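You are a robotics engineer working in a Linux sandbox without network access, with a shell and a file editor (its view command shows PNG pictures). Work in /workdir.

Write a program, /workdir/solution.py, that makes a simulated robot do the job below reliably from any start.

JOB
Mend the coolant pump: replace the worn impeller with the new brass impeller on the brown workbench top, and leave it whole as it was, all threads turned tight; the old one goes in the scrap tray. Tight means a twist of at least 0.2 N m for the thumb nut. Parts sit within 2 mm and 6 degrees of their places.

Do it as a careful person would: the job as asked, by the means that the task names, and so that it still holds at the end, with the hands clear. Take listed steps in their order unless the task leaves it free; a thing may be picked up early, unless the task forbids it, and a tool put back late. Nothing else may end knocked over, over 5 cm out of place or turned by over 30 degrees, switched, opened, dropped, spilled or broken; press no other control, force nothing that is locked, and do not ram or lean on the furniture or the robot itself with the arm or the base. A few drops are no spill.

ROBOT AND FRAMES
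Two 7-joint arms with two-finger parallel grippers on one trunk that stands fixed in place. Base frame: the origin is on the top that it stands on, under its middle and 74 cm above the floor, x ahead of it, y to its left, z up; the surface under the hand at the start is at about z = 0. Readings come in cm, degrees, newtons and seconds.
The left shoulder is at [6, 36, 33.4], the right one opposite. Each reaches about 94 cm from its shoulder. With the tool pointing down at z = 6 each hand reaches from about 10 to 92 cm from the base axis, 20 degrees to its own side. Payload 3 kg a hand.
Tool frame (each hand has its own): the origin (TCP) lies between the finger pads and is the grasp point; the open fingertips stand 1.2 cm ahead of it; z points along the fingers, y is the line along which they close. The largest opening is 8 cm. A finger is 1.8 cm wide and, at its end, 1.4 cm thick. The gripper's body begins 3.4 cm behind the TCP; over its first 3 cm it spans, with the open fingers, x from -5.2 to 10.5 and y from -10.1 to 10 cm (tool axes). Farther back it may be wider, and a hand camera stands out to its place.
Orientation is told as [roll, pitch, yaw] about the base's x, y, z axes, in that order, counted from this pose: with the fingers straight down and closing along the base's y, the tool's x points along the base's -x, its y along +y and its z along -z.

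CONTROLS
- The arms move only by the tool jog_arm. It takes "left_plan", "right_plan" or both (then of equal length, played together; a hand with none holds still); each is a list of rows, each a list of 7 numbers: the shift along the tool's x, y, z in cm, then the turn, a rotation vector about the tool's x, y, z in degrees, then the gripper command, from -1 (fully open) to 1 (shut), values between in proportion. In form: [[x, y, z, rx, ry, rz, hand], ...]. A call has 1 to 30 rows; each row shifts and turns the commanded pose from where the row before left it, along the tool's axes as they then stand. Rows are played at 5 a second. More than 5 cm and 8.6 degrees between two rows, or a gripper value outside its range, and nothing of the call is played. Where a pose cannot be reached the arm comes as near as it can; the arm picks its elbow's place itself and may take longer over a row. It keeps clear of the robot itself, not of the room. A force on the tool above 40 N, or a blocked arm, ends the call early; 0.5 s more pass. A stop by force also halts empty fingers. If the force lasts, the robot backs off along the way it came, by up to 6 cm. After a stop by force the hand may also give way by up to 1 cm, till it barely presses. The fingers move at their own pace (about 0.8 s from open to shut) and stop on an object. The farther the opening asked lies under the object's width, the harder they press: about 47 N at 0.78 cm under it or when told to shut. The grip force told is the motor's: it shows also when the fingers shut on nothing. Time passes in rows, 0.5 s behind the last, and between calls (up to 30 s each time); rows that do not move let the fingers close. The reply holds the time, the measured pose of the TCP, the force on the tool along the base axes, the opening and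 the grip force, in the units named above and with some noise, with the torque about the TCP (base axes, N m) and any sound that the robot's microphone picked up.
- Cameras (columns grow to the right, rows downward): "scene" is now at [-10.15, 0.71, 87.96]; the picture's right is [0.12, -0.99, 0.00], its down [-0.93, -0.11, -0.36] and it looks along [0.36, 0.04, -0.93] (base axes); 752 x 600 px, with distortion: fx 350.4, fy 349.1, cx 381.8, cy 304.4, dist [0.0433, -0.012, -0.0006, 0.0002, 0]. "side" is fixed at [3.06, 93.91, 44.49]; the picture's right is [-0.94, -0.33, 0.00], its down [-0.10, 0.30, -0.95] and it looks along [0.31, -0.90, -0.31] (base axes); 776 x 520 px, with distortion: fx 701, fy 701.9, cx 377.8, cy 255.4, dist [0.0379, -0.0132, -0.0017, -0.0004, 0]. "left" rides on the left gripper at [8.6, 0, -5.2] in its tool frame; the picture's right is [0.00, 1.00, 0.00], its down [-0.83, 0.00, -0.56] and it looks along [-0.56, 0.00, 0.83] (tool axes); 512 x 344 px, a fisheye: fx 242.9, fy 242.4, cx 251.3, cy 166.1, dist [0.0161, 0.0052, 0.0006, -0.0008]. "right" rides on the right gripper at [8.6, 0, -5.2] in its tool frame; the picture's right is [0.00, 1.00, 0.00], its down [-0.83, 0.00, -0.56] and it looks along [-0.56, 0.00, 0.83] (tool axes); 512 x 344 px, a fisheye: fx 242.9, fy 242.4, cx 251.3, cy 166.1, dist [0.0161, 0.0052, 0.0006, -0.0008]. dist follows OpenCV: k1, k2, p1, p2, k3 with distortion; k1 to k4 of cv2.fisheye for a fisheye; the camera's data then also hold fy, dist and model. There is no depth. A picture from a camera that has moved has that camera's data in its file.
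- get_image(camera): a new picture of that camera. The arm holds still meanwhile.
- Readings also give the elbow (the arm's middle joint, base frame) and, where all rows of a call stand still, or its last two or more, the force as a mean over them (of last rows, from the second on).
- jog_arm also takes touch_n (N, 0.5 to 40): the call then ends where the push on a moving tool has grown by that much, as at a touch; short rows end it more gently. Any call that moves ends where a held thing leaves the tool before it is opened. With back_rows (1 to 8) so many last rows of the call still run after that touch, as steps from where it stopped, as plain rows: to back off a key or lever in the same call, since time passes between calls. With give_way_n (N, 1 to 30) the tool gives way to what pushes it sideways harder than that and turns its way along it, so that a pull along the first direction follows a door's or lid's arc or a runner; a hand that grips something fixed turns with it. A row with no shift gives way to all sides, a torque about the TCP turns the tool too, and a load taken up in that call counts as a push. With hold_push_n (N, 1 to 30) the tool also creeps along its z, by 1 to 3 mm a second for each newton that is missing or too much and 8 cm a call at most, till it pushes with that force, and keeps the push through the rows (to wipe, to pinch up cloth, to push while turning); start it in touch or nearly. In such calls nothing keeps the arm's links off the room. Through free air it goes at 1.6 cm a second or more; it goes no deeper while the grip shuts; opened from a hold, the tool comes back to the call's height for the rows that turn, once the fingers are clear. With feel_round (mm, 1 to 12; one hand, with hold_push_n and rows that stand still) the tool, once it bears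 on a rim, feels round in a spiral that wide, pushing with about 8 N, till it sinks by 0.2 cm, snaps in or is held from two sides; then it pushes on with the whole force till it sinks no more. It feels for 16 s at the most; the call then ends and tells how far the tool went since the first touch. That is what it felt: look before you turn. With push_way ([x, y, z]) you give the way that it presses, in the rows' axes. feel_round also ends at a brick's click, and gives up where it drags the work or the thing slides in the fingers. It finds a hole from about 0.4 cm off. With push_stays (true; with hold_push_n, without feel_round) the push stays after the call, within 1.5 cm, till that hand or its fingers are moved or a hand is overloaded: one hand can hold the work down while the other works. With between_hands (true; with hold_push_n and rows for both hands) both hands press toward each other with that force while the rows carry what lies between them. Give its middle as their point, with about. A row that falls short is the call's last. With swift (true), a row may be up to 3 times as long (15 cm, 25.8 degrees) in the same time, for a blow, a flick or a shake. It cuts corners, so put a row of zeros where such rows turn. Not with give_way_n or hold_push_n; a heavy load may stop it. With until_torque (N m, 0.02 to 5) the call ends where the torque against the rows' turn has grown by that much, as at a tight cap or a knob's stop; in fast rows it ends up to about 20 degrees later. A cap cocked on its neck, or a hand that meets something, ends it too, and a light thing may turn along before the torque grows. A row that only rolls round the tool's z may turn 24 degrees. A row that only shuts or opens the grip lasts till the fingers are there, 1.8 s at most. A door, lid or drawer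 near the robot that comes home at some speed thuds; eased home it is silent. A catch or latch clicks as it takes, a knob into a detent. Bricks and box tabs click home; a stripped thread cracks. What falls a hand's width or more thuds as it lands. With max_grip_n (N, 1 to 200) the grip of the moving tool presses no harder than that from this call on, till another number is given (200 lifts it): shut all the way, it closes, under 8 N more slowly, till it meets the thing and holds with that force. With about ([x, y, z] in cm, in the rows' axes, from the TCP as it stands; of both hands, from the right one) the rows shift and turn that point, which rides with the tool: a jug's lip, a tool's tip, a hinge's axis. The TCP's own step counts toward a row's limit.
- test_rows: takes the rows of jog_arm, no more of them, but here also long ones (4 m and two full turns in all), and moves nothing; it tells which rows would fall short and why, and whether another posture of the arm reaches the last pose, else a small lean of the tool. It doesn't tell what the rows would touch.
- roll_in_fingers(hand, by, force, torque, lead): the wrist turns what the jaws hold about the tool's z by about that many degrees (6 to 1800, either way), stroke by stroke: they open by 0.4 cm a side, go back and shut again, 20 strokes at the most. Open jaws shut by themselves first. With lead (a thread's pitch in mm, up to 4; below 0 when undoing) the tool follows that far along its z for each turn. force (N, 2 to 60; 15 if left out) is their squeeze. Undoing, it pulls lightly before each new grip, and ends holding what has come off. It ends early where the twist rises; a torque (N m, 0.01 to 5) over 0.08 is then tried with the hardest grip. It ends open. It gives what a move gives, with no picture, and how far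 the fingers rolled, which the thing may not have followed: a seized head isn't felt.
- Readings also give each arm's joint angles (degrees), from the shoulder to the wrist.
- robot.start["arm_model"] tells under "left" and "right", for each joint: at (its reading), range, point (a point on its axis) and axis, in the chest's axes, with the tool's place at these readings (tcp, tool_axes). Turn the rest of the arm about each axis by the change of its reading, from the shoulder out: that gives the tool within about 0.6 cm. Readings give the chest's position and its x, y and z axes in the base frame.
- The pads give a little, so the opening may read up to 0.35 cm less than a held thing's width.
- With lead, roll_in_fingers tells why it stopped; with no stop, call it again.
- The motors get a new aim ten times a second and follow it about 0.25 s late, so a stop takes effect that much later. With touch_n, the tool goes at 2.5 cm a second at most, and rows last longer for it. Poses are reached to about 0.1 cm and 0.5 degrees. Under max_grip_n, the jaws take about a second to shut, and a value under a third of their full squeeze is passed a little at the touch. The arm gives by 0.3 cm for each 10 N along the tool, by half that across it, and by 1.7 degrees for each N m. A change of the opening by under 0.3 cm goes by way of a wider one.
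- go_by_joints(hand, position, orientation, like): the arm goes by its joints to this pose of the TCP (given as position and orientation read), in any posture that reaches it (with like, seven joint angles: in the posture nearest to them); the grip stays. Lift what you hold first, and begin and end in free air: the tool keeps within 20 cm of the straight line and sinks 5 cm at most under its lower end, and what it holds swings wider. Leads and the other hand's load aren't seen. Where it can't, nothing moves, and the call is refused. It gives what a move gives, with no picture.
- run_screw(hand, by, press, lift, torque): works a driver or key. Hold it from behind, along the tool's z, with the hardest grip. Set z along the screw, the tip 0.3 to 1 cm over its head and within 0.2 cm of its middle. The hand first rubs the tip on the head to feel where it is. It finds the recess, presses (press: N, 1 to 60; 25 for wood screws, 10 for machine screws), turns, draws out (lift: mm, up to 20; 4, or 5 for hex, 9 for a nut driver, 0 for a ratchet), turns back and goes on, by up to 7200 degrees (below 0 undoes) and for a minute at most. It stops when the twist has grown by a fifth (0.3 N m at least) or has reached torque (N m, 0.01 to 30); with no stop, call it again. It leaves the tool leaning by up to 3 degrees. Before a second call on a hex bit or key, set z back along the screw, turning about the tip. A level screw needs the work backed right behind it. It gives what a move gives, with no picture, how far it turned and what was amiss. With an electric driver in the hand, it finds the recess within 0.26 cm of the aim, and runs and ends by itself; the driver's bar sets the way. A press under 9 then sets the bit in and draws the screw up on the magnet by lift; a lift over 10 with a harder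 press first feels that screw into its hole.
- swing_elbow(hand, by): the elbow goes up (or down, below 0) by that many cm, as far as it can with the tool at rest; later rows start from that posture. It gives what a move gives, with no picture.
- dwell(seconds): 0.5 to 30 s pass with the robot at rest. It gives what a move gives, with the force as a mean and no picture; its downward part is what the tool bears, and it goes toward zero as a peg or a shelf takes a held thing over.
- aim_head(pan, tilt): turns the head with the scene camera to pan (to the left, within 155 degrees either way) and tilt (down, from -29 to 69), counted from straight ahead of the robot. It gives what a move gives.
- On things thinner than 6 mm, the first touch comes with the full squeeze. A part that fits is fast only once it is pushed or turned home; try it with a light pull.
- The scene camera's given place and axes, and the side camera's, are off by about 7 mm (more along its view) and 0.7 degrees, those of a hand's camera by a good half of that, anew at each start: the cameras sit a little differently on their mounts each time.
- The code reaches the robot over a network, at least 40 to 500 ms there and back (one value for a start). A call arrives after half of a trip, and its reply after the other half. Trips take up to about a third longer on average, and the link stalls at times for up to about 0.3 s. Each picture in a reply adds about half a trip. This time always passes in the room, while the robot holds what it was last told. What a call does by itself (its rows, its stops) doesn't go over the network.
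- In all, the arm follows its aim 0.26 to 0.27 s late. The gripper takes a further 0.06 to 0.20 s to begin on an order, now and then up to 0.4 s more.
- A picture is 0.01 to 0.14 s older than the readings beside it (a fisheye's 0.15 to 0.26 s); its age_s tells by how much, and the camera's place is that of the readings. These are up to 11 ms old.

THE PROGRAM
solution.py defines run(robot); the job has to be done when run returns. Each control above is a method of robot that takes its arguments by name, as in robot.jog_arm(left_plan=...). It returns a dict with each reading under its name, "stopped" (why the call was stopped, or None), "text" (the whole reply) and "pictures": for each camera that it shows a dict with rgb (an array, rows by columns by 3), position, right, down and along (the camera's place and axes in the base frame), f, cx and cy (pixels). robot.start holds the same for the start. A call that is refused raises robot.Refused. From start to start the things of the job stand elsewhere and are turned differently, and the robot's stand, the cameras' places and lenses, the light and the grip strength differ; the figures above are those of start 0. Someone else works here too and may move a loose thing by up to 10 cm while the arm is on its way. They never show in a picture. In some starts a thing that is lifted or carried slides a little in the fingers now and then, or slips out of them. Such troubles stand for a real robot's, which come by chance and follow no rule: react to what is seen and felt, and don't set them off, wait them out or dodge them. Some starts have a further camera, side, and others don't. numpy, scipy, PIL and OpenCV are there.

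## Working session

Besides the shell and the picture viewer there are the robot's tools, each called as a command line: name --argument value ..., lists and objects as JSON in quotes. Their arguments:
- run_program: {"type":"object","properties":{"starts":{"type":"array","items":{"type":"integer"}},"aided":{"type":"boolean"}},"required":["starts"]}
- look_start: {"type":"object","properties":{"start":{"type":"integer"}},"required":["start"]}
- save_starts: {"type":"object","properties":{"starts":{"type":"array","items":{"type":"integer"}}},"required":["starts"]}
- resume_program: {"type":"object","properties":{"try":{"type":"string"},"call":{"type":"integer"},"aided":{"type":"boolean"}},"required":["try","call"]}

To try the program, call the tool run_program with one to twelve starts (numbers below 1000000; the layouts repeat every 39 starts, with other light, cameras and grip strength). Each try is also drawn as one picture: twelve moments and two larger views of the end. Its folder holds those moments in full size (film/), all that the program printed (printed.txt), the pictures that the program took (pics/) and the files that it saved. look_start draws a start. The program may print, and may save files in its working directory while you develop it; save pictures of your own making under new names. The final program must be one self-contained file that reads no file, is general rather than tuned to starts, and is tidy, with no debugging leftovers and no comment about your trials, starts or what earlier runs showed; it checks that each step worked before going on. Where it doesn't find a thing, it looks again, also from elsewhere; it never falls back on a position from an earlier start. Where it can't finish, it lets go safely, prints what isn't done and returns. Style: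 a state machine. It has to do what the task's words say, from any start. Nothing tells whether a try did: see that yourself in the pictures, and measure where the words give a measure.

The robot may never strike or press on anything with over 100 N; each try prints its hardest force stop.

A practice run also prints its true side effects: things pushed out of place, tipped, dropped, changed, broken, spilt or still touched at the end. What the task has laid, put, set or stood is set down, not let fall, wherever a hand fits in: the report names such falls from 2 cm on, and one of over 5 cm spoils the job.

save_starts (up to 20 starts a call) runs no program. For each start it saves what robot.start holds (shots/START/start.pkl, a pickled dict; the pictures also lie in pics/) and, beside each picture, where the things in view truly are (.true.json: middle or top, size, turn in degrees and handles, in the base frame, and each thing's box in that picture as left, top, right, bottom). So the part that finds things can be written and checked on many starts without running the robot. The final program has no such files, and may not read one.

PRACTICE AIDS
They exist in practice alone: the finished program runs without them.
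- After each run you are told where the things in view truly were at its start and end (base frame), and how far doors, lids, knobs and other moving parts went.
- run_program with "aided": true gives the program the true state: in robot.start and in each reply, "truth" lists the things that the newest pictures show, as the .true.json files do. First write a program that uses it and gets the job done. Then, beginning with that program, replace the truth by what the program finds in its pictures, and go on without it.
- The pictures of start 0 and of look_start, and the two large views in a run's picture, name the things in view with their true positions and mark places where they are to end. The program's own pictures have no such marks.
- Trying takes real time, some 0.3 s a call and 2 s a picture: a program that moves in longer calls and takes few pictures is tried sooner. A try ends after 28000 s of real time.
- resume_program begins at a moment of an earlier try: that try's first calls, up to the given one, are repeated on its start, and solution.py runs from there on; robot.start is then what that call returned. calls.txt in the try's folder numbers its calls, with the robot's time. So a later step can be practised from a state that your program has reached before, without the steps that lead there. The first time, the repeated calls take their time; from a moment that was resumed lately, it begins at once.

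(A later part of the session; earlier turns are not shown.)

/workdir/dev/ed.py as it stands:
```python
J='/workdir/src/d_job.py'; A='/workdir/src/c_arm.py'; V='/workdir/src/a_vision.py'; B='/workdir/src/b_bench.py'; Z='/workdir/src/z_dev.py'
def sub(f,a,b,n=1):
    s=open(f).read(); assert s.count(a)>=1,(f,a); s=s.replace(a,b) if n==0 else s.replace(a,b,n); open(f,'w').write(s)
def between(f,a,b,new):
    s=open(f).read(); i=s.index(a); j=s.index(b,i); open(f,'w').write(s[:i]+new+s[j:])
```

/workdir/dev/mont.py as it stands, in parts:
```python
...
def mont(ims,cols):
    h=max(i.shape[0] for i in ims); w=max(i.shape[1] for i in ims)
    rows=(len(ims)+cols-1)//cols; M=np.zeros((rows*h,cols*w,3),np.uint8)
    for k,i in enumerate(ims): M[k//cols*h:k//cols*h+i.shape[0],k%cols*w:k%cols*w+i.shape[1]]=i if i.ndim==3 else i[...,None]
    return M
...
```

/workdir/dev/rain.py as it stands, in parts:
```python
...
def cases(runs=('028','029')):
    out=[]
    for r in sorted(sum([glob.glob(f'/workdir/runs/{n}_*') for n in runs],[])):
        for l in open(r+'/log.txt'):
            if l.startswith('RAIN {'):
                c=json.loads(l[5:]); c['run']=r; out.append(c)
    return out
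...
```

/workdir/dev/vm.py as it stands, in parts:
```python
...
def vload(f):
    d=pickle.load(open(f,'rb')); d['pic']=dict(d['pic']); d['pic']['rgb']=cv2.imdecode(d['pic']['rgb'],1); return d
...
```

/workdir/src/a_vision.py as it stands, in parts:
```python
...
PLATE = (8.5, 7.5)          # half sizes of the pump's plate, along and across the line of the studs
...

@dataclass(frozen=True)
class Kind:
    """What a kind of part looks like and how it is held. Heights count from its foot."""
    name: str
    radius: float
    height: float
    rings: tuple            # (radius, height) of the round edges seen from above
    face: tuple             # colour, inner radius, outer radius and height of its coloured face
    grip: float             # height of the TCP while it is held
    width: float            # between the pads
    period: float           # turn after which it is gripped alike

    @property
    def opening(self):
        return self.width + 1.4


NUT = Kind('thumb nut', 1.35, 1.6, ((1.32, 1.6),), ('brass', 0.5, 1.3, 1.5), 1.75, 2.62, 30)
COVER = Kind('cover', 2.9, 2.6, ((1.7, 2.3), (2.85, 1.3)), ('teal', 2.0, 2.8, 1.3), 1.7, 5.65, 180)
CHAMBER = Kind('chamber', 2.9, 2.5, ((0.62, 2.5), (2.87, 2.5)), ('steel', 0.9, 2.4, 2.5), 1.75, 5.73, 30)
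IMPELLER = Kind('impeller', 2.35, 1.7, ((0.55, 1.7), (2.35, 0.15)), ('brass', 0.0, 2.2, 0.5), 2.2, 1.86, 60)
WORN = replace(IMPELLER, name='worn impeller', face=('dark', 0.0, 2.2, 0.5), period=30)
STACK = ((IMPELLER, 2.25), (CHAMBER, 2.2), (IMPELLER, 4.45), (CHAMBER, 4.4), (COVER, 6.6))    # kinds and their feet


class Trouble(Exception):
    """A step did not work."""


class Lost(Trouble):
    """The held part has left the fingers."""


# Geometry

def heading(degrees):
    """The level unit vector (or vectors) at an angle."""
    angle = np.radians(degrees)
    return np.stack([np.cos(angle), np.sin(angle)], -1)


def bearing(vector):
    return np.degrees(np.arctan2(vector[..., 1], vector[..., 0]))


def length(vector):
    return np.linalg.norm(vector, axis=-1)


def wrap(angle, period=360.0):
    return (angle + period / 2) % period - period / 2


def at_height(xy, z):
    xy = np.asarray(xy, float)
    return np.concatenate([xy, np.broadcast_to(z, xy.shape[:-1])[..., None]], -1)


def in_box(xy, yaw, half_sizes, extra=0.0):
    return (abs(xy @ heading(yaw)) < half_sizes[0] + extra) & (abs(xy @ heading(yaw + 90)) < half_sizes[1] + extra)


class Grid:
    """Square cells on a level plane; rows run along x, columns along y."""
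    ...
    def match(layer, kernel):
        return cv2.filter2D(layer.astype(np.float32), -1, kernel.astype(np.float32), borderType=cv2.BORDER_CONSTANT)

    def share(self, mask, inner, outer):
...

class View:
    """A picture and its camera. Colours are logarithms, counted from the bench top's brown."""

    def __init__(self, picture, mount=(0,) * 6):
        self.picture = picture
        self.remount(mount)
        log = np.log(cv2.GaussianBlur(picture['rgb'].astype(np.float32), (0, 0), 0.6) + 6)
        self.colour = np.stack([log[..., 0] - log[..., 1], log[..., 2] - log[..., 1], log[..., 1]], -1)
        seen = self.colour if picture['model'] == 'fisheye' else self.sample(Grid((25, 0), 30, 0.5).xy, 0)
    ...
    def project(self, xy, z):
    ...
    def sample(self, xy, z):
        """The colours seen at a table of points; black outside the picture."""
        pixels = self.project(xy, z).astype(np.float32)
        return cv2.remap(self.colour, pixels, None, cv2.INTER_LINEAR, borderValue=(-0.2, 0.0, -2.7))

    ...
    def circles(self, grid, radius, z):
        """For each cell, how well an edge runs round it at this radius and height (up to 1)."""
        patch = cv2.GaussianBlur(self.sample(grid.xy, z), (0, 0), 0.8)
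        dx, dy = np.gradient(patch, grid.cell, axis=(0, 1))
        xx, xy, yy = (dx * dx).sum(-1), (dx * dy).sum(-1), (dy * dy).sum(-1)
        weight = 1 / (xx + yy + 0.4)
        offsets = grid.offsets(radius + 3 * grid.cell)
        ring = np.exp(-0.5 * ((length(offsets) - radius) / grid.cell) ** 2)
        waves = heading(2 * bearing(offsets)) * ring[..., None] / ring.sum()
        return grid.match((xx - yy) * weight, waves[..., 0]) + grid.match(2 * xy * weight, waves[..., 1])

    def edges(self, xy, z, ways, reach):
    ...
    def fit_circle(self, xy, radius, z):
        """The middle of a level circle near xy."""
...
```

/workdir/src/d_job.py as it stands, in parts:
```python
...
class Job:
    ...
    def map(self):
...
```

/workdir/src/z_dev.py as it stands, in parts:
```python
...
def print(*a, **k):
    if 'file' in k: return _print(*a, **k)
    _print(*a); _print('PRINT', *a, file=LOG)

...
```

```bash
cd /workdir/dev; cat > e2.py <<'EOF'
from ed import *
between(V,"@dataclass(frozen=True)\nclass Kind:","STACK = (",'''@dataclass(frozen=True)
class Kind:
    """What a kind of part looks like and how it is held. Heights count from its foot."""
    name: str
    tubes: tuple            # (inner radius, outer radius, bottom, top) of what it is made of, the widest first
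    rings: tuple            # (radius, height) of the round edges that are plainest from above
    face: tuple             # colour, inner radius, outer radius and height of its coloured face
    grip: float             # height of the TCP while it is held
    width: float            # between the pads
    period: float           # turn after which it is gripped alike

    @property
    def radius(self):
        return self.tubes[0][1]

    @property
    def height(self):
        return max(tube[3] for tube in self.tubes)

    @property
    def opening(self):
        return self.width + 1.4


NUT = Kind('thumb nut', ((0.3, 1.33, 0.7, 1.6), (0.3, 0.65, 0, 0.7)),
           ((1.32, 1.6),), ('brass', 0.5, 1.3, 1.5), 1.75, 2.62, 30)
COVER = Kind('cover', ((0, 2.85, 0, 1.3), (0, 1.7, 1.3, 2.6)),
             ((1.7, 2.3), (2.85, 1.3)), ('teal', 2.0, 2.8, 1.3), 1.7, 5.65, 180)
CHAMBER = Kind('chamber', ((2.65, 2.87, 0, 2.5), (0.62, 2.65, 2.2, 2.5)),
               ((0.62, 2.5), (2.87, 2.5)), ('steel', 0.9, 2.4, 2.5), 1.75, 5.73, 30)
IMPELLER = Kind('impeller', ((0.55, 2.35, 0, 0.2), (0.55, 0.93, 0.2, 1.7)),
                ((0.55, 1.7), (2.35, 0.15)), ('brass', 0.0, 2.2, 0.5), 2.2, 1.86, 60)
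WORN = replace(IMPELLER, name='worn impeller', face=('dark', 0.0, 2.2, 0.5), period=30)
''')
sub(V,"def wrap(angle",'''def unit(vector):
    return vector / (length(vector)[..., None] + 1e-9)


def frame(axis):
    """Three unit vectors at right angles, as rows; the last one is along axis."""
    first = unit(np.cross([0.001, 1, 0.002], axis))
    return np.array([first, np.cross(unit(axis), first), unit(axis)])


def wrap(angle''')
sub(V,'''        patch = cv2.GaussianBlur(self.sample(grid.xy, z), (0, 0), 0.8)
        dx, dy = np.gradient(patch, grid.cell, axis=(0, 1))
        xx, xy, yy = (dx * dx).sum(-1), (dx * dy).sum(-1), (dy * dy).sum(-1)
        weight = 1 / (xx + yy + 0.4)
        offsets = grid.offsets(radius + 3 * grid.cell)
        ring = np.exp(-0.5 * ((length(offsets) - radius) / grid.cell) ** 2)
        waves = heading(2 * bearing(offsets)) * ring[..., None] / ring.sum()
        return grid.match((xx - yy) * weight, waves[..., 0]) + grid.match(2 * xy * weight, waves[..., 1])
''','''        offsets = grid.offsets(radius + 3 * grid.cell)
        ring = np.exp(-0.5 * ((length(offsets) - radius) / grid.cell) ** 2)
        waves = heading(2 * bearing(offsets)) * ring[..., None] / ring.sum()
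        return grid.match(grain(self.sample(grid.xy, z), grid.cell), waves).sum(-1)
''')
sub(V,'''class View:''','''def grain(patch, cell):
    """For each cell, a vector at twice the angle of the way across its edge; it is up to 1 long where that is clear."""
    dx, dy = np.gradient(cv2.GaussianBlur(patch, (0, 0), 0.8), cell, axis=(0, 1))
    xx, xy, yy = (dx * dx).sum(-1), (dx * dy).sum(-1), (dy * dy).sum(-1)
    return np.stack([xx - yy, 2 * xy], -1) / (xx + yy + 0.4)[..., None]


class View:''')
sub(V,'''        return cv2.filter2D(layer.astype(np.float32), -1, kernel.astype(np.float32), borderType=cv2.BORDER_CONSTANT)
''','''        if kernel.ndim == 3:
            return sum(Grid.match(layer[..., k], kernel[..., k]) for k in range(kernel.shape[2]))
        return cv2.filter2D(layer.astype(np.float32), -1, kernel.astype(np.float32), borderType=cv2.BORDER_CONSTANT)
''')
sub(V,"grid.cell), waves).sum(-1)","grid.cell), waves)")
EOF
python e2.py; cat > est.py <<'EOF'
import sys,time; from rain import *
from a_vision import *
from functools import cache
AXES = np.array([at_height(np.sin(np.radians(tilt)) * heading(way), np.cos(np.radians(tilt))) for tilt in range(0, 181, 10)
                 for way in np.linspace(0, 360, max(1, round(36 * np.sin(np.radians(tilt)))), endpoint=False)])
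P=dict(base=0.2,pw=0.5,blur=0.7,cells=16)
@cache
def contour(kind, aspect):
    """The edges of a part that an eye sees from that many degrees off its axis, towards x: points, ways along, lengths."""
    ring = heading(np.arange(0, 360, 6))
    edges = {}
    for inner, outer, bottom, top in kind.tubes:
        for radius in (inner, outer):
            for z in (bottom, top):
                if radius: edges[radius, z] = at_height(radius * ring, z), at_height(ring[:, ::-1] * [-1, 1], 0), np.full(len(ring), radius**P['pw'] * np.radians(6))
        line = np.array([(0, side * outer, z) for side in (-1, 1) for z in np.linspace(bottom, top, 10)])
        edges[outer] = line, np.tile([0, 0, 1], (20, 1)), np.full(20, (top - bottom) / 10 *outer**(P['pw']-1))
    points, ways, lengths = (np.concatenate(column) for column in zip(*edges.values()))
    rays = points[:, None] + np.arange(0.1, 6, 0.05)[:, None] * heading(90 - aspect) @ np.eye(3)[::2]
    radius, z = length(rays[..., :2]), rays[..., 2]
    seen = ~np.any([(radius > inner) & (radius < outer) & (z > bottom) & (z < top) for inner, outer, bottom, top in kind.tubes], (0, 2))
    return points[seen] - [0, 0, kind.height / 2], ways[seen], lengths[seen]

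def fit_pose(views, kind, near, slack=0.1, allowed=None, dbg=None):
    cell = kind.radius / P['cells']
    grid = Grid((0, 0), 2.5 * kind.radius, cell); stamp = Grid((0, 0), 1.3 * kind.radius, cell)
    steps = np.arange(-P['cells'], P['cells']+1) * cell
    middles = near + np.stack(np.meshgrid(steps, steps, steps[abs(steps) < 2]), -1).reshape(-1, 3)
    middles = middles[middles[:, 2] > 0.5]
    score = np.zeros((len(AXES), len(middles)), np.float32)
    for view in views:
        axes = frame(view.origin - near); distance = length(view.origin - near)
        def flat(points):
            local = points @ axes.T
            return local[..., :2] / (1 - local[..., 2:] / distance)
        plane = near + grid.xy @ axes[:2]
        field = cv2.GaussianBlur(grain(view.sample(plane[..., :2], plane[..., 2]), cell), (0, 0), P['blur'])
        idx = np.rint((flat(middles - near) - grid.xy[0, 0]) / cell).astype(int).clip(0, len(grid.xy) - 1); idx = idx[:, 0] * len(grid.xy) + idx[:, 1]
        for row, axis in zip(score, AXES):
            points, ways, lengths = contour(kind, 5 * round(np.degrees(np.arccos(np.clip(axis @ axes[2], -1, 1))) / 5))
            aside = unit(np.cross(axis, axes[2]))
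            turn = np.array([np.cross(aside, axis), aside, axis])
            ways = flat(ways @ turn * 1e-3) * 1e3
            lengths = lengths * length(ways)
            kernel = np.zeros(stamp.xy.shape)
            np.add.at(kernel, tuple(np.rint((flat(points @ turn) - stamp.xy[0, 0]) / cell).astype(int).T), -heading(2 * bearing(ways)) * lengths[:, None])
            m = (grid.match(field, kernel) - P['base'] * lengths.sum()) / (2*np.pi*kind.radius**P['pw'])
            k = 2 * round(slack / cell) + 1
            row += cv2.dilate(m, np.ones((k, k))).ravel()[idx] / len(views)
    a, m = np.unravel_index(np.argmax(score), score.shape)
    if dbg is not None: dbg['flip']=score[AXES@AXES[a]<0.5].max()
    return middles[m], AXES[a], float(score[a, m])
KINDS={k.name:k for k in (NUT,COVER,CHAMBER,IMPELLER,WORN)}
def views_of(c,k):
    return [View(d['pic'],d['mount']) for d in (vload(f"{c['run']}/v{n:04d}.pkl") for n in c[k])]
def one(a):
    i,c,k=a; rng=np.random.default_rng(i); t=c['true']; kind=KINDS[c['kind']]; V=views_of(c,k); T=np.array(t['centre'])
    near=T+rng.uniform(-1,1,3)*[.4*kind.radius,.4*kind.radius,.6]; t0=time.time(); dbg={}
    m,a,s=fit_pose(V,kind,near,P.get('slack',0),dbg=dbg); tilt=np.degrees(np.arccos(a[2]))
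    return i,c['kind'],k,len(V),t['tilt'],tilt,m-T,s,dbg['flip'],time.time()-t0
if __name__=='__main__':
    from multiprocessing import Pool
    cv2.setNumThreads(1); np.set_printoptions(precision=2,suppress=True)
    for a in sys.argv[1:]:
        if '=' in a: P[a.split('=')[0]]=eval(a.split('=')[1])
    jobs=[(i,c,k) for i,c in enumerate(cases()) for k in ('mid','low') if c.get(k)]
    R=Pool(2).map(one,jobs)
    for r in R:
        bad=abs(r[4]-r[5])>15 or length(r[6])>0.5
        if bad or 'v' in sys.argv: print(*r[:4],'true',r[4],'est',round(r[5]),r[6],'s %.2f other %.2f t %.1f'%r[7:],'BAD'*bool(bad))
    for n in KINDS:
        for k in ('mid','low'):
            X=[r for r in R if r[1]==n and r[2]==k and abs(r[4]-r[5])<=15]
            print(n,k,len(X),'score min/med %.2f %.2f'%(min(r[7] for r in X),np.median([r[7] for r in X])),'margin min/med %.2f %.2f'%(min(r[7]-r[8] for r in X),np.median([r[7]-r[8] for r in X])),'err',np.mean([r[6] for r in X],0),np.std([r[6] for r in X],0),'t %.1f'%X[0][9])
EOF
OMP_NUM_THREADS=1 python est.py
```

```text
2 cover mid 3 true 0 est 0 [-0.01  0.07 -0.51] s 1.12 other 0.41 t 1.8 BAD
8 thumb nut mid 3 true 0 est 170 [-0.02  0.02  0.36] s 1.39 other 1.38 t 1.8 BAD
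8 thumb nut low 3 true 0 est 20 [-0.02 -0.23  0.2 ] s 1.37 other 1.26 t 1.8 BAD
18 cover mid 3 true 180 est 170 [ 0.13 -0.22 -0.44] s 0.65 other 0.40 t 1.9 BAD
20 impeller mid 3 true 180 est 160 [-0.12  0.22 -0.16] s 1.51 other 1.38 t 1.8 BAD
23 thumb nut mid 3 true 0 est 170 [-0.04 -0.1   0.3 ] s 1.53 other 1.38 t 1.8 BAD
23 thumb nut low 3 true 0 est 160 [-0.04 -0.02  0.63] s 1.52 other 1.49 t 1.8 BAD
27 chamber mid 3 true 10 est 0 [-0.08  0.11 -0.63] s 1.39 other 0.99 t 1.9 BAD
28 worn impeller low 3 true 180 est 160 [-0.07 -0.45  0.03] s 0.66 other 0.59 t 1.9 BAD
30 thumb nut mid 3 true 0 est 170 [0.05 0.01 0.67] s 1.33 other 1.30 t 1.8 BAD
31 cover low 3 true 0 est 0 [ 0.03 -0.1  -0.51] s 1.14 other 0.38 t 1.9 BAD
35 worn impeller mid 3 true 124 est 110 [ 1.31 -2.43  1.99] s 0.36 other 0.23 t 1.8 BAD
36 thumb nut mid 3 true 180 est 160 [-0.09 -0.03 -0.03] s 1.75 other 1.44 t 2.0 BAD
37 cover low 3 true 180 est 160 [-0.25  0.01  0.02] s 0.69 other 0.48 t 2.0 BAD
38 chamber mid 3 true 45 est 20 [ 0.15  0.14 -0.09] s 0.67 other 0.62 t 1.9 BAD
42 chamber mid 3 true 0 est 10 [-0.27 -0.14 -0.47] s 1.60 other 1.24 t 1.8 BAD
48 impeller mid 3 true 177 est 10 [-0.21  0.03  0.31] s 1.51 other 1.48 t 1.9 BAD
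51 thumb nut mid 3 true 0 est 170 [-0.03  0.13  0.95] s 1.44 other 1.39 t 1.9 BAD
51 thumb nut low 3 true 0 est 170 [-0.03  0.04  0.7 ] s 1.33 other 1.31 t 1.9 BAD
54 chamber mid 3 true 180 est 140 [ 0.44 -0.32  0.39] s 0.53 other 0.32 t 1.9 BAD
54 chamber low 3 true 180 est 130 [ 0.62 -0.32  0.21] s 0.36 other 0.33 t 1.9 BAD
60 chamber mid 3 true 180 est 160 [-0.04  0.17  0.  ] s 1.59 other 1.31 t 1.9 BAD
thumb nut mid 10 score min/med 1.43 1.63 margin min/med 0.16 0.30 err [-0.06 -0.04  0.07] [0.07 0.05 0.16] t 2.0
thumb nut low 5 score min/med 1.30 1.63 margin min/med 0.06 0.45 err [-0.03 -0.    0.08] [0.03 0.04 0.06] t 1.8
cover mid 11 score min/med 0.60 1.11 margin min/med 0.12 0.69 err [-0.03  0.   -0.25] [0.1  0.09 0.15] t 1.8
cover low 4 score min/med 0.97 1.15 margin min/med 0.59 0.74 err [ 0.04  0.03 -0.15] [0.06 0.12 0.22] t 2.0
chamber mid 14 score min/med 0.44 1.55 margin min/med 0.07 0.34 err [-0.09  0.01 -0.22] [0.09 0.1  0.24] t 1.9
chamber low 15 score min/med 0.60 1.41 margin min/med 0.03 0.40 err [-0.07  0.02  0.01] [0.11 0.11 0.22] t 1.8
impeller mid 7 score min/med 1.26 1.40 margin min/med 0.06 0.38 err [-0.03 -0.   -0.07] [0.07 0.04 0.07] t 2.0
impeller low 6 score min/med 1.12 1.32 margin min/med 0.29 0.46 err [-0.06  0.01 -0.05] [0.05 0.05 0.12] t 1.8
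worn impeller mid 5 score min/med 0.36 0.75 margin min/med 0.10 0.27 err [ 0.26 -0.5   0.31] [0.53 0.97 0.85] t 1.9
worn impeller low 4 score min/med 0.52 0.82 margin min/med 0.17 0.43 err [ 0.01  0.07 -0.09] [0.05 0.05 0.17] t 1.8
```

```bash
cd /workdir/dev; python - <<'EOF'
from ed import *
E='/workdir/dev/est.py'
sub(E,"allowed=None, dbg=None):","floors=(0,), dbg=None):")
sub(E,"    for view in views:\n        axes = frame(","""    lowest = np.array([min((z - kind.height / 2) * a[2] - t[1] * length(a[:2]) for t in kind.tubes for z in t[2:]) for a in AXES], np.float32)
    z = lowest[:, None] + middles[:, 2].astype(np.float32)
    score -= P['sup'] * np.clip(np.min([abs(z - f) for f in floors], 0) - 0.1, 0, 0.5)
    score[[0, -1]] += P['flat']
    for view in views:
        axes = frame(""")
sub(E,"P=dict(base=0.2,","P=dict(sup=0.4,flat=0.06,base=0.35,")
sub(E,"P.get('slack',0),dbg=dbg)","P.get('slack',0),(0,0.55) if in_box(T[:2]-c['pump'],c['pump_yaw'],PLATE,kind.radius) else (0,),dbg=dbg)")
sub(E,"    for n in KINDS:\n        for k in ('mid','low'):","    for n in KINDS:\n        for k in ('low',):")
sub(E,"r[1]==n and r[2]==k and","r[1]==n and")
EOF
export OMP_NUM_THREADS=1; for a in "base=0.35" "base=0.5" "base=0.35 blur=0.4" "base=0.35 pw=0"; do echo "## $a"; python est.py $a; done
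```

```text
## base=0.35
23 thumb nut low 3 true 0 est 20 [-0.21  0.15  0.14] s 1.14 other 0.99 t 2.0 BAD
30 thumb nut mid 3 true 0 est 20 [-0.2  -0.08  0.09] s 0.95 other 0.80 t 2.0 BAD
38 chamber mid 3 true 45 est 20 [ 0.15 -0.04 -0.45] s -0.02 other -0.07 t 2.2 BAD
54 chamber low 3 true 180 est 0 [ 0.08 -0.14  0.03] s -0.08 other -0.14 t 1.7 BAD
thumb nut low 21 score min/med 0.99 1.14 margin min/med 0.01 0.27 err [-0.05  0.    0.01] [0.07 0.06 0.07] t 2.0
cover low 16 score min/med 0.42 0.74 margin min/med 0.32 0.66 err [-0.03 -0.   -0.09] [0.09 0.1  0.12] t 2.0
chamber low 31 score min/med -0.14 0.97 margin min/med 0.04 0.46 err [-0.05  0.01  0.02] [0.09 0.1  0.23] t 2.0
impeller low 15 score min/med 0.70 0.94 margin min/med 0.18 0.31 err [-0.04  0.   -0.03] [0.08 0.05 0.08] t 2.0
worn impeller low 10 score min/med -0.03 0.33 margin min/med 0.15 0.30 err [-0.02 -0.01 -0.02] [0.07 0.12 0.07] t 1.9
## base=0.5
12 thumb nut mid 3 true 180 est 10 [-0.1   0.06 -0.04] s 0.54 other 0.49 t 1.9 BAD
13 thumb nut mid 3 true 180 est 0 [-0.03  0.05 -0.13] s 0.54 other 0.48 t 2.0 BAD
23 thumb nut low 3 true 0 est 20 [-0.21  0.15  0.14] s 0.80 other 0.48 t 1.9 BAD
30 thumb nut mid 3 true 0 est 20 [ 0.13 -0.16  0.09] s 0.62 other 0.29 t 1.8 BAD
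38 chamber mid 3 true 45 est 100 [ 1.76  1.94 -1.53] s -0.39 other -0.49 t 1.9 BAD
54 chamber mid 3 true 180 est 80 [ 2.05 -1.93  1.47] s -0.52 other -0.54 t 1.8 BAD
54 chamber low 3 true 180 est 0 [ 0.08 -0.14  0.03] s -0.53 other -0.61 t 1.8 BAD
thumb nut low 19 score min/med 0.57 0.69 margin min/med 0.03 0.13 err [-0.06  0.    0.01] [0.06 0.06 0.07] t 1.8
cover low 16 score min/med 0.17 0.33 margin min/med 0.32 0.49 err [-0.03 -0.   -0.09] [0.09 0.1  0.12] t 1.9
chamber low 30 score min/med -0.53 0.45 margin min/med 0.01 0.44 err [-0.05  0.01  0.01] [0.09 0.1  0.23] t 2.0
impeller low 15 score min/med 0.22 0.44 margin min/med 0.07 0.19 err [-0.04  0.   -0.03] [0.08 0.05 0.08] t 2.0
worn impeller low 10 score min/med -0.33 -0.11 margin min/med 0.02 0.18 err [-0.02  0.01 -0.02] [0.07 0.11 0.07] t 1.9
## base=0.35 blur=0.4
8 thumb nut low 3 true 0 est 20 [-0.02 -0.23  0.2 ] s 1.10 other 0.80 t 2.0 BAD
23 thumb nut mid 3 true 0 est 170 [-0.04 -0.1   0.3 ] s 1.09 other 1.08 t 2.0 BAD
23 thumb nut low 3 true 0 est 20 [-0.21  0.15  0.14] s 1.21 other 1.07 t 1.9 BAD
30 thumb nut mid 3 true 0 est 20 [ 0.13 -0.16  0.09] s 1.01 other 0.85 t 2.0 BAD
38 chamber mid 3 true 45 est 20 [ 0.15 -0.04 -0.45] s 0.11 other -0.04 t 2.0 BAD
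54 chamber low 3 true 180 est 0 [ 0.08 -0.14  0.03] s -0.02 other -0.09 t 1.9 BAD
thumb nut low 19 score min/med 1.05 1.21 margin min/med 0.12 0.26 err [-0.05 -0.    0.05] [0.09 0.06 0.1 ] t 2.1
cover low 16 score min/med 0.49 0.83 margin min/med 0.35 0.73 err [-0.01  0.01 -0.09] [0.1  0.1  0.12] t 1.9
chamber low 31 score min/med -0.08 1.10 margin min/med 0.04 0.52 err [-0.04  0.01  0.05] [0.11 0.1  0.23] t 2.0
impeller low 15 score min/med 0.80 1.07 margin min/med 0.18 0.37 err [-0.06  0.   -0.03] [0.1  0.05 0.08] t 2.0
worn impeller low 10 score min/med 0.03 0.46 margin min/med 0.21 0.34 err [-0.    0.01 -0.01] [0.05 0.11 0.07] t 2.0
## base=0.35 pw=0
8 thumb nut mid 3 true 0 est 20 [-0.27  0.1  -0.3 ] s 1.26 other 0.96 t 2.0 BAD
8 thumb nut low 3 true 0 est 20 [-0.27  0.02  0.11] s 1.28 other 0.81 t 2.1 BAD
20 impeller mid 3 true 180 est 160 [-0.12  0.07  0.13] s 1.45 other 1.10 t 1.9 BAD
22 worn impeller mid 3 true 0 est 160 [-0.1   0.17  0.09] s 0.37 other 0.36 t 1.9 BAD
23 thumb nut mid 3 true 0 est 170 [-0.04 -0.02  0.22] s 1.24 other 1.22 t 1.9 BAD
23 thumb nut low 3 true 0 est 20 [-0.29  0.15  0.22] s 1.49 other 1.28 t 1.8 BAD
28 worn impeller low 3 true 180 est 160 [-0.07 -0.45  0.17] s 0.69 other 0.11 t 1.9 BAD
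30 thumb nut mid 3 true 0 est 20 [ 0.13 -0.24 -0.24] s 1.19 other 0.94 t 1.9 BAD
30 thumb nut low 3 true 0 est 30 [-0.28 -0.24  0.09] s 1.23 other 0.79 t 1.9 BAD
38 chamber mid 3 true 45 est 20 [ 0.15 -0.04 -0.09] s 0.13 other 0.01 t 2.1 BAD
51 thumb nut low 3 true 0 est 20 [-0.28  0.04  0.29] s 1.25 other 0.87 t 1.9 BAD
thumb nut low 16 score min/med 1.13 1.39 margin min/med 0.07 0.26 err [-0.06 -0.01  0.09] [0.07 0.07 0.09] t 2.0
cover low 16 score min/med 0.42 0.85 margin min/med 0.32 0.78 err [-0.03 -0.   -0.09] [0.09 0.1  0.12] t 1.9
chamber low 32 score min/med -0.18 1.27 margin min/med 0.01 0.71 err [-0.05  0.01  0.09] [0.11 0.1  0.24] t 2.0
impeller low 14 score min/med 0.70 1.08 margin min/med 0.09 0.26 err [-0.05 -0.   -0.02] [0.09 0.04 0.08] t 2.0
worn impeller low 8 score min/med -0.07 0.50 margin min/med 0.11 0.17 err [-0.02  0.05  0.07] [0.11 0.13 0.11] t 2.0
```

```bash
cd /workdir/dev; python - <<'EOF'
from ed import *
E='/workdir/dev/est.py'
between(E,"    rays = points[:, None]","    return points[seen]","""    rays = points[:, None] + np.arange(0.3, 6, 0.05)[:, None] * heading(90 - aspect) @ np.eye(3)[::2]
    radius, z, rim = length(rays[..., :2]), rays[..., 2], P['rim'] * (1 - ways[:, 2:])
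    seen = ~np.any([(radius > inner - rim) & (radius < outer + rim) & (z > bottom) & (z < top) for inner, outer, bottom, top in kind.tubes], (0, 2))
""")
sub(E,"P=dict(sup=0.4,flat=0.06,base=0.35,","P=dict(rim=0.1,sup=0.4,flat=0.06,base=0.3,")
EOF
export OMP_NUM_THREADS=1; for a in "rim=0.1" "rim=0.18" "rim=0.1 blur=0.4 base=0.35" "rim=0.1 base=0.2"; do echo "## $a"; python est.py $a; done
```

```text
## rim=0.1
23 thumb nut mid 3 true 0 est 180 [-0.04 -0.1  -0.03] s 0.95 other 0.91 t 2.0 BAD
26 impeller mid 3 true 0 est 0 [-0.16 -0.06 -0.67] s 1.31 other 1.18 t 1.9 BAD
38 chamber mid 3 true 45 est 20 [-0.57 -0.22 -1.71] s 0.12 other 0.07 t 1.9 BAD
38 chamber low 3 true 45 est 30 [-0.75 -0.57 -1.71] s 0.15 other 0.05 t 1.9 BAD
54 chamber low 3 true 180 est 0 [ 0.08 -0.14  0.03] s 0.11 other 0.09 t 1.9 BAD
thumb nut low 22 score min/med 0.92 1.05 margin min/med 0.02 0.22 err [-0.01  0.02 -0.02] [0.05 0.05 0.07] t 2.1
cover low 16 score min/med 0.37 0.65 margin min/med 0.20 0.56 err [-0.01  0.01 -0.13] [0.1  0.1  0.14] t 2.0
chamber low 30 score min/med -0.02 0.94 margin min/med 0.03 0.34 err [-0.05 -0.   -0.09] [0.09 0.1  0.2 ] t 2.1
impeller low 15 score min/med 1.11 1.35 margin min/med 0.13 0.45 err [-0.05  0.   -0.09] [0.08 0.05 0.18] t 2.3
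worn impeller low 10 score min/med 0.09 0.63 margin min/med 0.10 0.25 err [-0.02  0.01 -0.04] [0.07 0.11 0.08] t 2.0
## rim=0.18
23 thumb nut mid 3 true 0 est 180 [-0.04 -0.1  -0.03] s 0.95 other 0.91 t 1.8 BAD
26 impeller mid 3 true 0 est 0 [-0.16 -0.06 -0.67] s 1.31 other 1.18 t 2.0 BAD
38 chamber mid 3 true 45 est 20 [-0.57 -0.22 -1.71] s 0.10 other 0.09 t 1.9 BAD
54 chamber low 3 true 180 est 0 [ 0.08 -0.14  0.03] s 0.13 other 0.13 t 1.9 BAD
56 chamber low 3 true 31 est 30 [ 0.16 -0.21 -0.5 ] s 0.39 other 0.19 t 1.9 BAD
thumb nut low 22 score min/med 0.90 1.01 margin min/med 0.02 0.20 err [-0.01  0.01 -0.04] [0.06 0.06 0.06] t 2.0
cover low 16 score min/med 0.36 0.61 margin min/med 0.18 0.51 err [-0.01  0.02 -0.13] [0.1  0.1  0.14] t 2.0
chamber low 31 score min/med -0.02 0.89 margin min/med 0.03 0.29 err [-0.04 -0.02 -0.11] [0.09 0.11 0.22] t 2.0
impeller low 15 score min/med 1.16 1.38 margin min/med 0.11 0.47 err [-0.05  0.   -0.08] [0.08 0.05 0.19] t 2.1
worn impeller low 10 score min/med 0.09 0.64 margin min/med 0.11 0.24 err [-0.   -0.02 -0.04] [0.09 0.12 0.06] t 2.1
## rim=0.1 blur=0.4 base=0.35
23 thumb nut mid 3 true 0 est 180 [-0.04 -0.1  -0.03] s 0.90 other 0.87 t 2.0 BAD
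38 chamber mid 3 true 45 est 20 [-0.57 -0.22 -1.71] s 0.05 other -0.00 t 2.0 BAD
54 chamber low 3 true 180 est 0 [ 0.08 -0.14  0.03] s 0.03 other 0.00 t 1.9 BAD
thumb nut low 22 score min/med 0.88 1.00 margin min/med 0.05 0.20 err [-0.01  0.02 -0.04] [0.06 0.05 0.08] t 2.0
cover low 16 score min/med 0.36 0.63 margin min/med 0.21 0.59 err [-0.01  0.01 -0.11] [0.1  0.1  0.12] t 2.0
chamber low 31 score min/med -0.08 0.90 margin min/med 0.03 0.36 err [-0.06  0.   -0.09] [0.1  0.1  0.22] t 2.0
impeller low 15 score min/med 1.04 1.33 margin min/med 0.16 0.50 err [-0.03  0.   -0.01] [0.08 0.05 0.15] t 2.1
worn impeller low 10 score min/med 0.04 0.61 margin min/med 0.13 0.28 err [-0.03  0.01 -0.04] [0.09 0.11 0.08] t 2.0
## rim=0.1 base=0.2
8 thumb nut mid 3 true 0 est 20 [-0.02  0.35  0.03] s 1.07 other 1.04 t 2.0 BAD
23 thumb nut mid 3 true 0 est 180 [-0.04 -0.1  -0.03] s 1.18 other 1.08 t 1.9 BAD
26 impeller mid 3 true 0 est 0 [-0.16 -0.06 -0.67] s 1.63 other 1.54 t 2.0 BAD
38 chamber mid 3 true 45 est 20 [-0.57  0.14 -1.71] s 0.39 other 0.34 t 2.0 BAD
38 chamber low 3 true 45 est 30 [-0.75 -0.57 -1.71] s 0.41 other 0.31 t 2.0 BAD
51 thumb nut mid 3 true 0 est 180 [-0.03  0.04  0.04] s 1.15 other 1.11 t 2.2 BAD
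54 chamber low 3 true 180 est 0 [ 0.08 -0.14  0.03] s 0.39 other 0.38 t 2.2 BAD
thumb nut low 20 score min/med 1.08 1.27 margin min/med 0.05 0.29 err [-0.01  0.02 -0.02] [0.06 0.05 0.07] t 2.0
cover low 16 score min/med 0.48 0.85 margin min/med 0.08 0.61 err [-0.01  0.01 -0.13] [0.1  0.1  0.14] t 2.0
chamber low 30 score min/med 0.23 1.23 margin min/med 0.03 0.34 err [-0.05 -0.   -0.09] [0.09 0.1  0.2 ] t 2.0
impeller low 15 score min/med 1.45 1.69 margin min/med 0.09 0.43 err [-0.05  0.   -0.09] [0.08 0.05 0.18] t 2.1
worn impeller low 10 score min/med 0.28 0.96 margin min/med 0.08 0.23 err [-0.02  0.01 -0.04] [0.07 0.11 0.08] t 2.0
```

```bash
cd /workdir/dev; python - <<'EOF'
from est import *
np.set_printoptions(precision=1,suppress=True,linewidth=200)
C=cases(); ims=[]
for i in (8,23,30,16,36,39,13,0):
    c=C[i]; T=np.array(c['true']['centre']); 
    for k in ('low','mid'):
        if not c.get(k): continue
        V=views_of(c,k); z=T[2]+0.8
        xy=np.mean([v.fit_circle(T[:2],0.35,z) for v in V],0)
        r=np.arange(0.1,1.6,0.1); pts=xy+r[:,None,None]*heading(np.arange(0,360,10))
        print(i,k,c['true']['tilt'],np.mean([v.sample(pts,z)[...,2].mean(1) for v in V],0))
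        if k=='low' or i in (13,0):
            g=Grid(xy,2,0.02); v=V[1]; im=cv2.remap(v.picture['rgb'][:,:,::-1],v.project(g.xy,z).astype(np.float32),None,cv2.INTER_CUBIC); ims.append(im)
cv2.imwrite('/workdir/my/a.png',mont(ims,8))
EOF
```

```text
8 low 0 [-1.2 -0.8 -0.2  0.2  0.4  0.5  0.5  0.5  0.5  0.5  0.5  0.3 -0.  -0.5 -0.8]
8 mid 0 [-0.7 -0.4  0.   0.3  0.5  0.6  0.6  0.6  0.6  0.6  0.5  0.3  0.1 -0.3 -0.6]
23 low 0 [-0.9 -0.8 -0.2  0.3  0.5  0.5  0.5  0.5  0.5  0.5  0.5  0.4  0.  -0.3 -0.4]
23 mid 0 [-0.9 -0.6 -0.2  0.2  0.4  0.4  0.4  0.4  0.4  0.4  0.3  0.2 -0.  -0.3 -0.4]
30 low 0 [-1.6 -1.  -0.3  0.2  0.4  0.4  0.4  0.4  0.4  0.4  0.4  0.3 -0.  -0.4 -0.5]
30 mid 0 [-1.1 -0.6 -0.1  0.2  0.4  0.4  0.5  0.4  0.4  0.4  0.4  0.3  0.1 -0.2 -0.3]
16 low 180 [-1.  -0.8 -0.4  0.1  0.3  0.4  0.2  0.1  0.2  0.2  0.2  0.1 -0.  -0.2 -0.3]
16 mid 180 [-1.  -0.7 -0.3  0.1  0.3  0.4  0.3  0.3  0.3  0.3  0.2  0.1 -0.  -0.2 -0.3]
36 low 180 [-0.9 -0.8 -0.5  0.   0.4  0.4  0.3  0.1  0.2  0.2  0.1  0.  -0.1 -0.2 -0.4]
36 mid 180 [-1.  -0.8 -0.3  0.1  0.5  0.6  0.5  0.5  0.5  0.5  0.4  0.2  0.  -0.1 -0.3]
39 low 180 [-1.  -0.9 -0.5  0.   0.3  0.4  0.3  0.1  0.2  0.2  0.1  0.  -0.1 -0.2 -0.3]
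39 mid 180 [-1.1 -0.8 -0.4  0.1  0.3  0.4  0.4  0.4  0.3  0.3  0.3  0.2  0.1 -0.  -0.1]
13 mid 180 [-0.7 -0.5 -0.2  0.1  0.3  0.3  0.3  0.3  0.3  0.2  0.2  0.1  0.  -0.1 -0.1]
0 mid 180 [-1.1 -0.9 -0.4  0.1  0.4  0.5  0.4  0.4  0.4  0.4  0.3  0.2  0.1 -0.1 -0.2]
```

View /workdir/my/a.png

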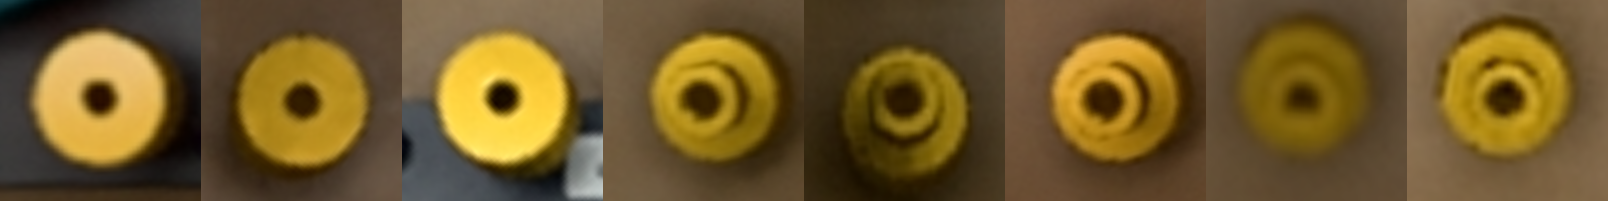

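```bash
cd /workdir/dev; python - <<'EOF'
from est import *
np.set_printoptions(precision=2,suppress=True,linewidth=200)
for i,c in enumerate(cases()):
    if c['kind']!='thumb nut': continue
    T=np.array(c['true']['centre']); o=[]
    for k in ('low','mid'):
        if not c.get(k): continue
        V=views_of(c,k); z=T[2]+0.8; s=[]
        for v in V:
            xy=v.fit_circle(T[:2],0.33,z)
            L=v.sample(xy+np.linspace(0.65,1.05,5)[:,None,None]*heading(np.arange(0,360,10)),z)[...,2]; s.append(L.std())
        o+=[k,np.array(s)]
    if o: print(i,c['true']['tilt'],*o)
EOF
```

```text
0 180 mid [0.15 0.09 0.15]
1 180 mid [0.15 0.08 0.12]
8 0 low [0.03 0.03 0.08] mid [0.02 0.06 0.02]
12 180 mid [0.15 0.08 0.1 ]
13 180 mid [0.14 0.06 0.08]
16 180 low [0.24 0.24 0.14] mid [0.14 0.07 0.13]
17 180 mid [0.13 0.06 0.13]
23 0 low [0.04 0.05 0.08] mid [0.04 0.05 0.06]
29 180 mid [0.16 0.07 0.1 ]
30 0 low [0.05 0.04 0.06] mid [0.01 0.03 0.05]
36 180 low [0.29 0.35 0.26] mid [0.23 0.16 0.14]
39 180 low [0.22 0.26 0.13] mid [0.14 0.07 0.13]
40 180 low [0.3  0.26 0.17] mid [0.12 0.13 0.13]
51 0 low [0.1  0.01 0.02] mid [0.01 0.07 0.08]
57 180 mid [0.12 0.08 0.09]
```

```bash
cd /workdir/dev; python - <<'EOF'
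from ed import *
E='/workdir/dev/est.py'
sub(V,"def grain(patch, cell):","def grain(patch, cell, faint=0.4):")
sub(V,"(xx + yy + 0.4)[..., None]","(xx + yy + faint)[..., None]")
sub(E,"plane[..., 2]), cell), (0, 0)","plane[..., 2]), cell, P['eps']/kind.radius**P['ep']), (0, 0)")
sub(E,"P=dict(rim=0.1,sup=0.4,flat=0.06,base=0.3,pw=0.5,blur=0.7","P=dict(eps=0.4,ep=0,rim=0.1,sup=0.4,flat=0.06,base=0.3,pw=0.5,blur=0.4")
EOF
export OMP_NUM_THREADS=1; for a in "eps=2.5 ep=2 base=0.25" "eps=5 ep=2 base=0.2" "eps=1.5 ep=2 base=0.35"; do echo "## $a"; python est.py $a; done
```

```text
## eps=2.5 ep=2 base=0.25
38 chamber mid 3 true 45 est 20 [ 0.15  0.14 -0.09] s 0.39 other 0.33 t 2.2 BAD
38 chamber low 3 true 45 est 30 [-0.75 -0.57 -1.71] s 0.42 other 0.29 t 2.2 BAD
54 chamber low 3 true 180 est 0 [ 0.08 -0.14  0.03] s 0.34 other 0.33 t 1.8 BAD
thumb nut low 23 score min/med 0.83 1.01 margin min/med 0.03 0.22 err [-0.    0.01 -0.05] [0.06 0.05 0.09] t 2.1
cover low 16 score min/med 0.49 0.90 margin min/med 0.09 0.67 err [-0.01  0.01 -0.13] [0.1  0.1  0.14] t 2.0
chamber low 30 score min/med 0.21 1.26 margin min/med 0.04 0.37 err [-0.05 -0.   -0.08] [0.1 0.1 0.2] t 2.0
impeller low 15 score min/med 1.36 1.65 margin min/med 0.13 0.49 err [-0.03  0.   -0.01] [0.08 0.05 0.15] t 2.2
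worn impeller low 10 score min/med 0.21 0.89 margin min/med 0.10 0.25 err [-0.02  0.01 -0.04] [0.08 0.11 0.08] t 2.1
## eps=5 ep=2 base=0.2
38 chamber mid 3 true 45 est 20 [ 0.15  0.14 -0.09] s 0.35 other 0.30 t 2.1 BAD
38 chamber low 3 true 45 est 30 [-0.75 -0.57 -1.71] s 0.40 other 0.29 t 2.1 BAD
54 chamber low 3 true 180 est 0 [ 0.08 -0.14  0.03] s 0.37 other 0.37 t 1.9 BAD
thumb nut low 23 score min/med 0.72 0.92 margin min/med 0.06 0.20 err [-0.02  0.   -0.05] [0.05 0.06 0.08] t 2.1
cover low 16 score min/med 0.47 0.82 margin min/med 0.04 0.62 err [-0.01  0.01 -0.12] [0.1  0.1  0.12] t 2.0
chamber low 30 score min/med 0.21 1.18 margin min/med 0.01 0.32 err [-0.04  0.   -0.05] [0.12 0.1  0.23] t 2.0
impeller low 15 score min/med 1.37 1.60 margin min/med 0.16 0.50 err [-0.03  0.   -0.01] [0.08 0.05 0.15] t 2.1
worn impeller low 10 score min/med 0.16 0.75 margin min/med 0.05 0.17 err [-0.05  0.01 -0.05] [0.09 0.11 0.07] t 2.0
## eps=1.5 ep=2 base=0.35
38 chamber mid 3 true 45 est 20 [-0.57 -0.22 -1.71] s 0.22 other 0.16 t 2.2 BAD
54 chamber low 3 true 180 est 0 [ 0.08 -0.14  0.03] s 0.12 other 0.10 t 2.0 BAD
thumb nut low 23 score min/med 0.73 0.90 margin min/med 0.05 0.18 err [-0.01  0.01 -0.04] [0.06 0.05 0.08] t 2.2
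cover low 16 score min/med 0.42 0.77 margin min/med 0.21 0.66 err [-0.01  0.01 -0.13] [0.1  0.1  0.14] t 2.1
chamber low 31 score min/med 0.03 1.11 margin min/med 0.03 0.37 err [-0.06 -0.01 -0.09] [0.1  0.09 0.2 ] t 2.1
impeller low 15 score min/med 1.10 1.40 margin min/med 0.14 0.48 err [-0.03  0.   -0.01] [0.08 0.05 0.15] t 2.2
worn impeller low 10 score min/med 0.11 0.74 margin min/med 0.14 0.29 err [-0.03  0.01 -0.04] [0.09 0.11 0.08] t 2.2
```

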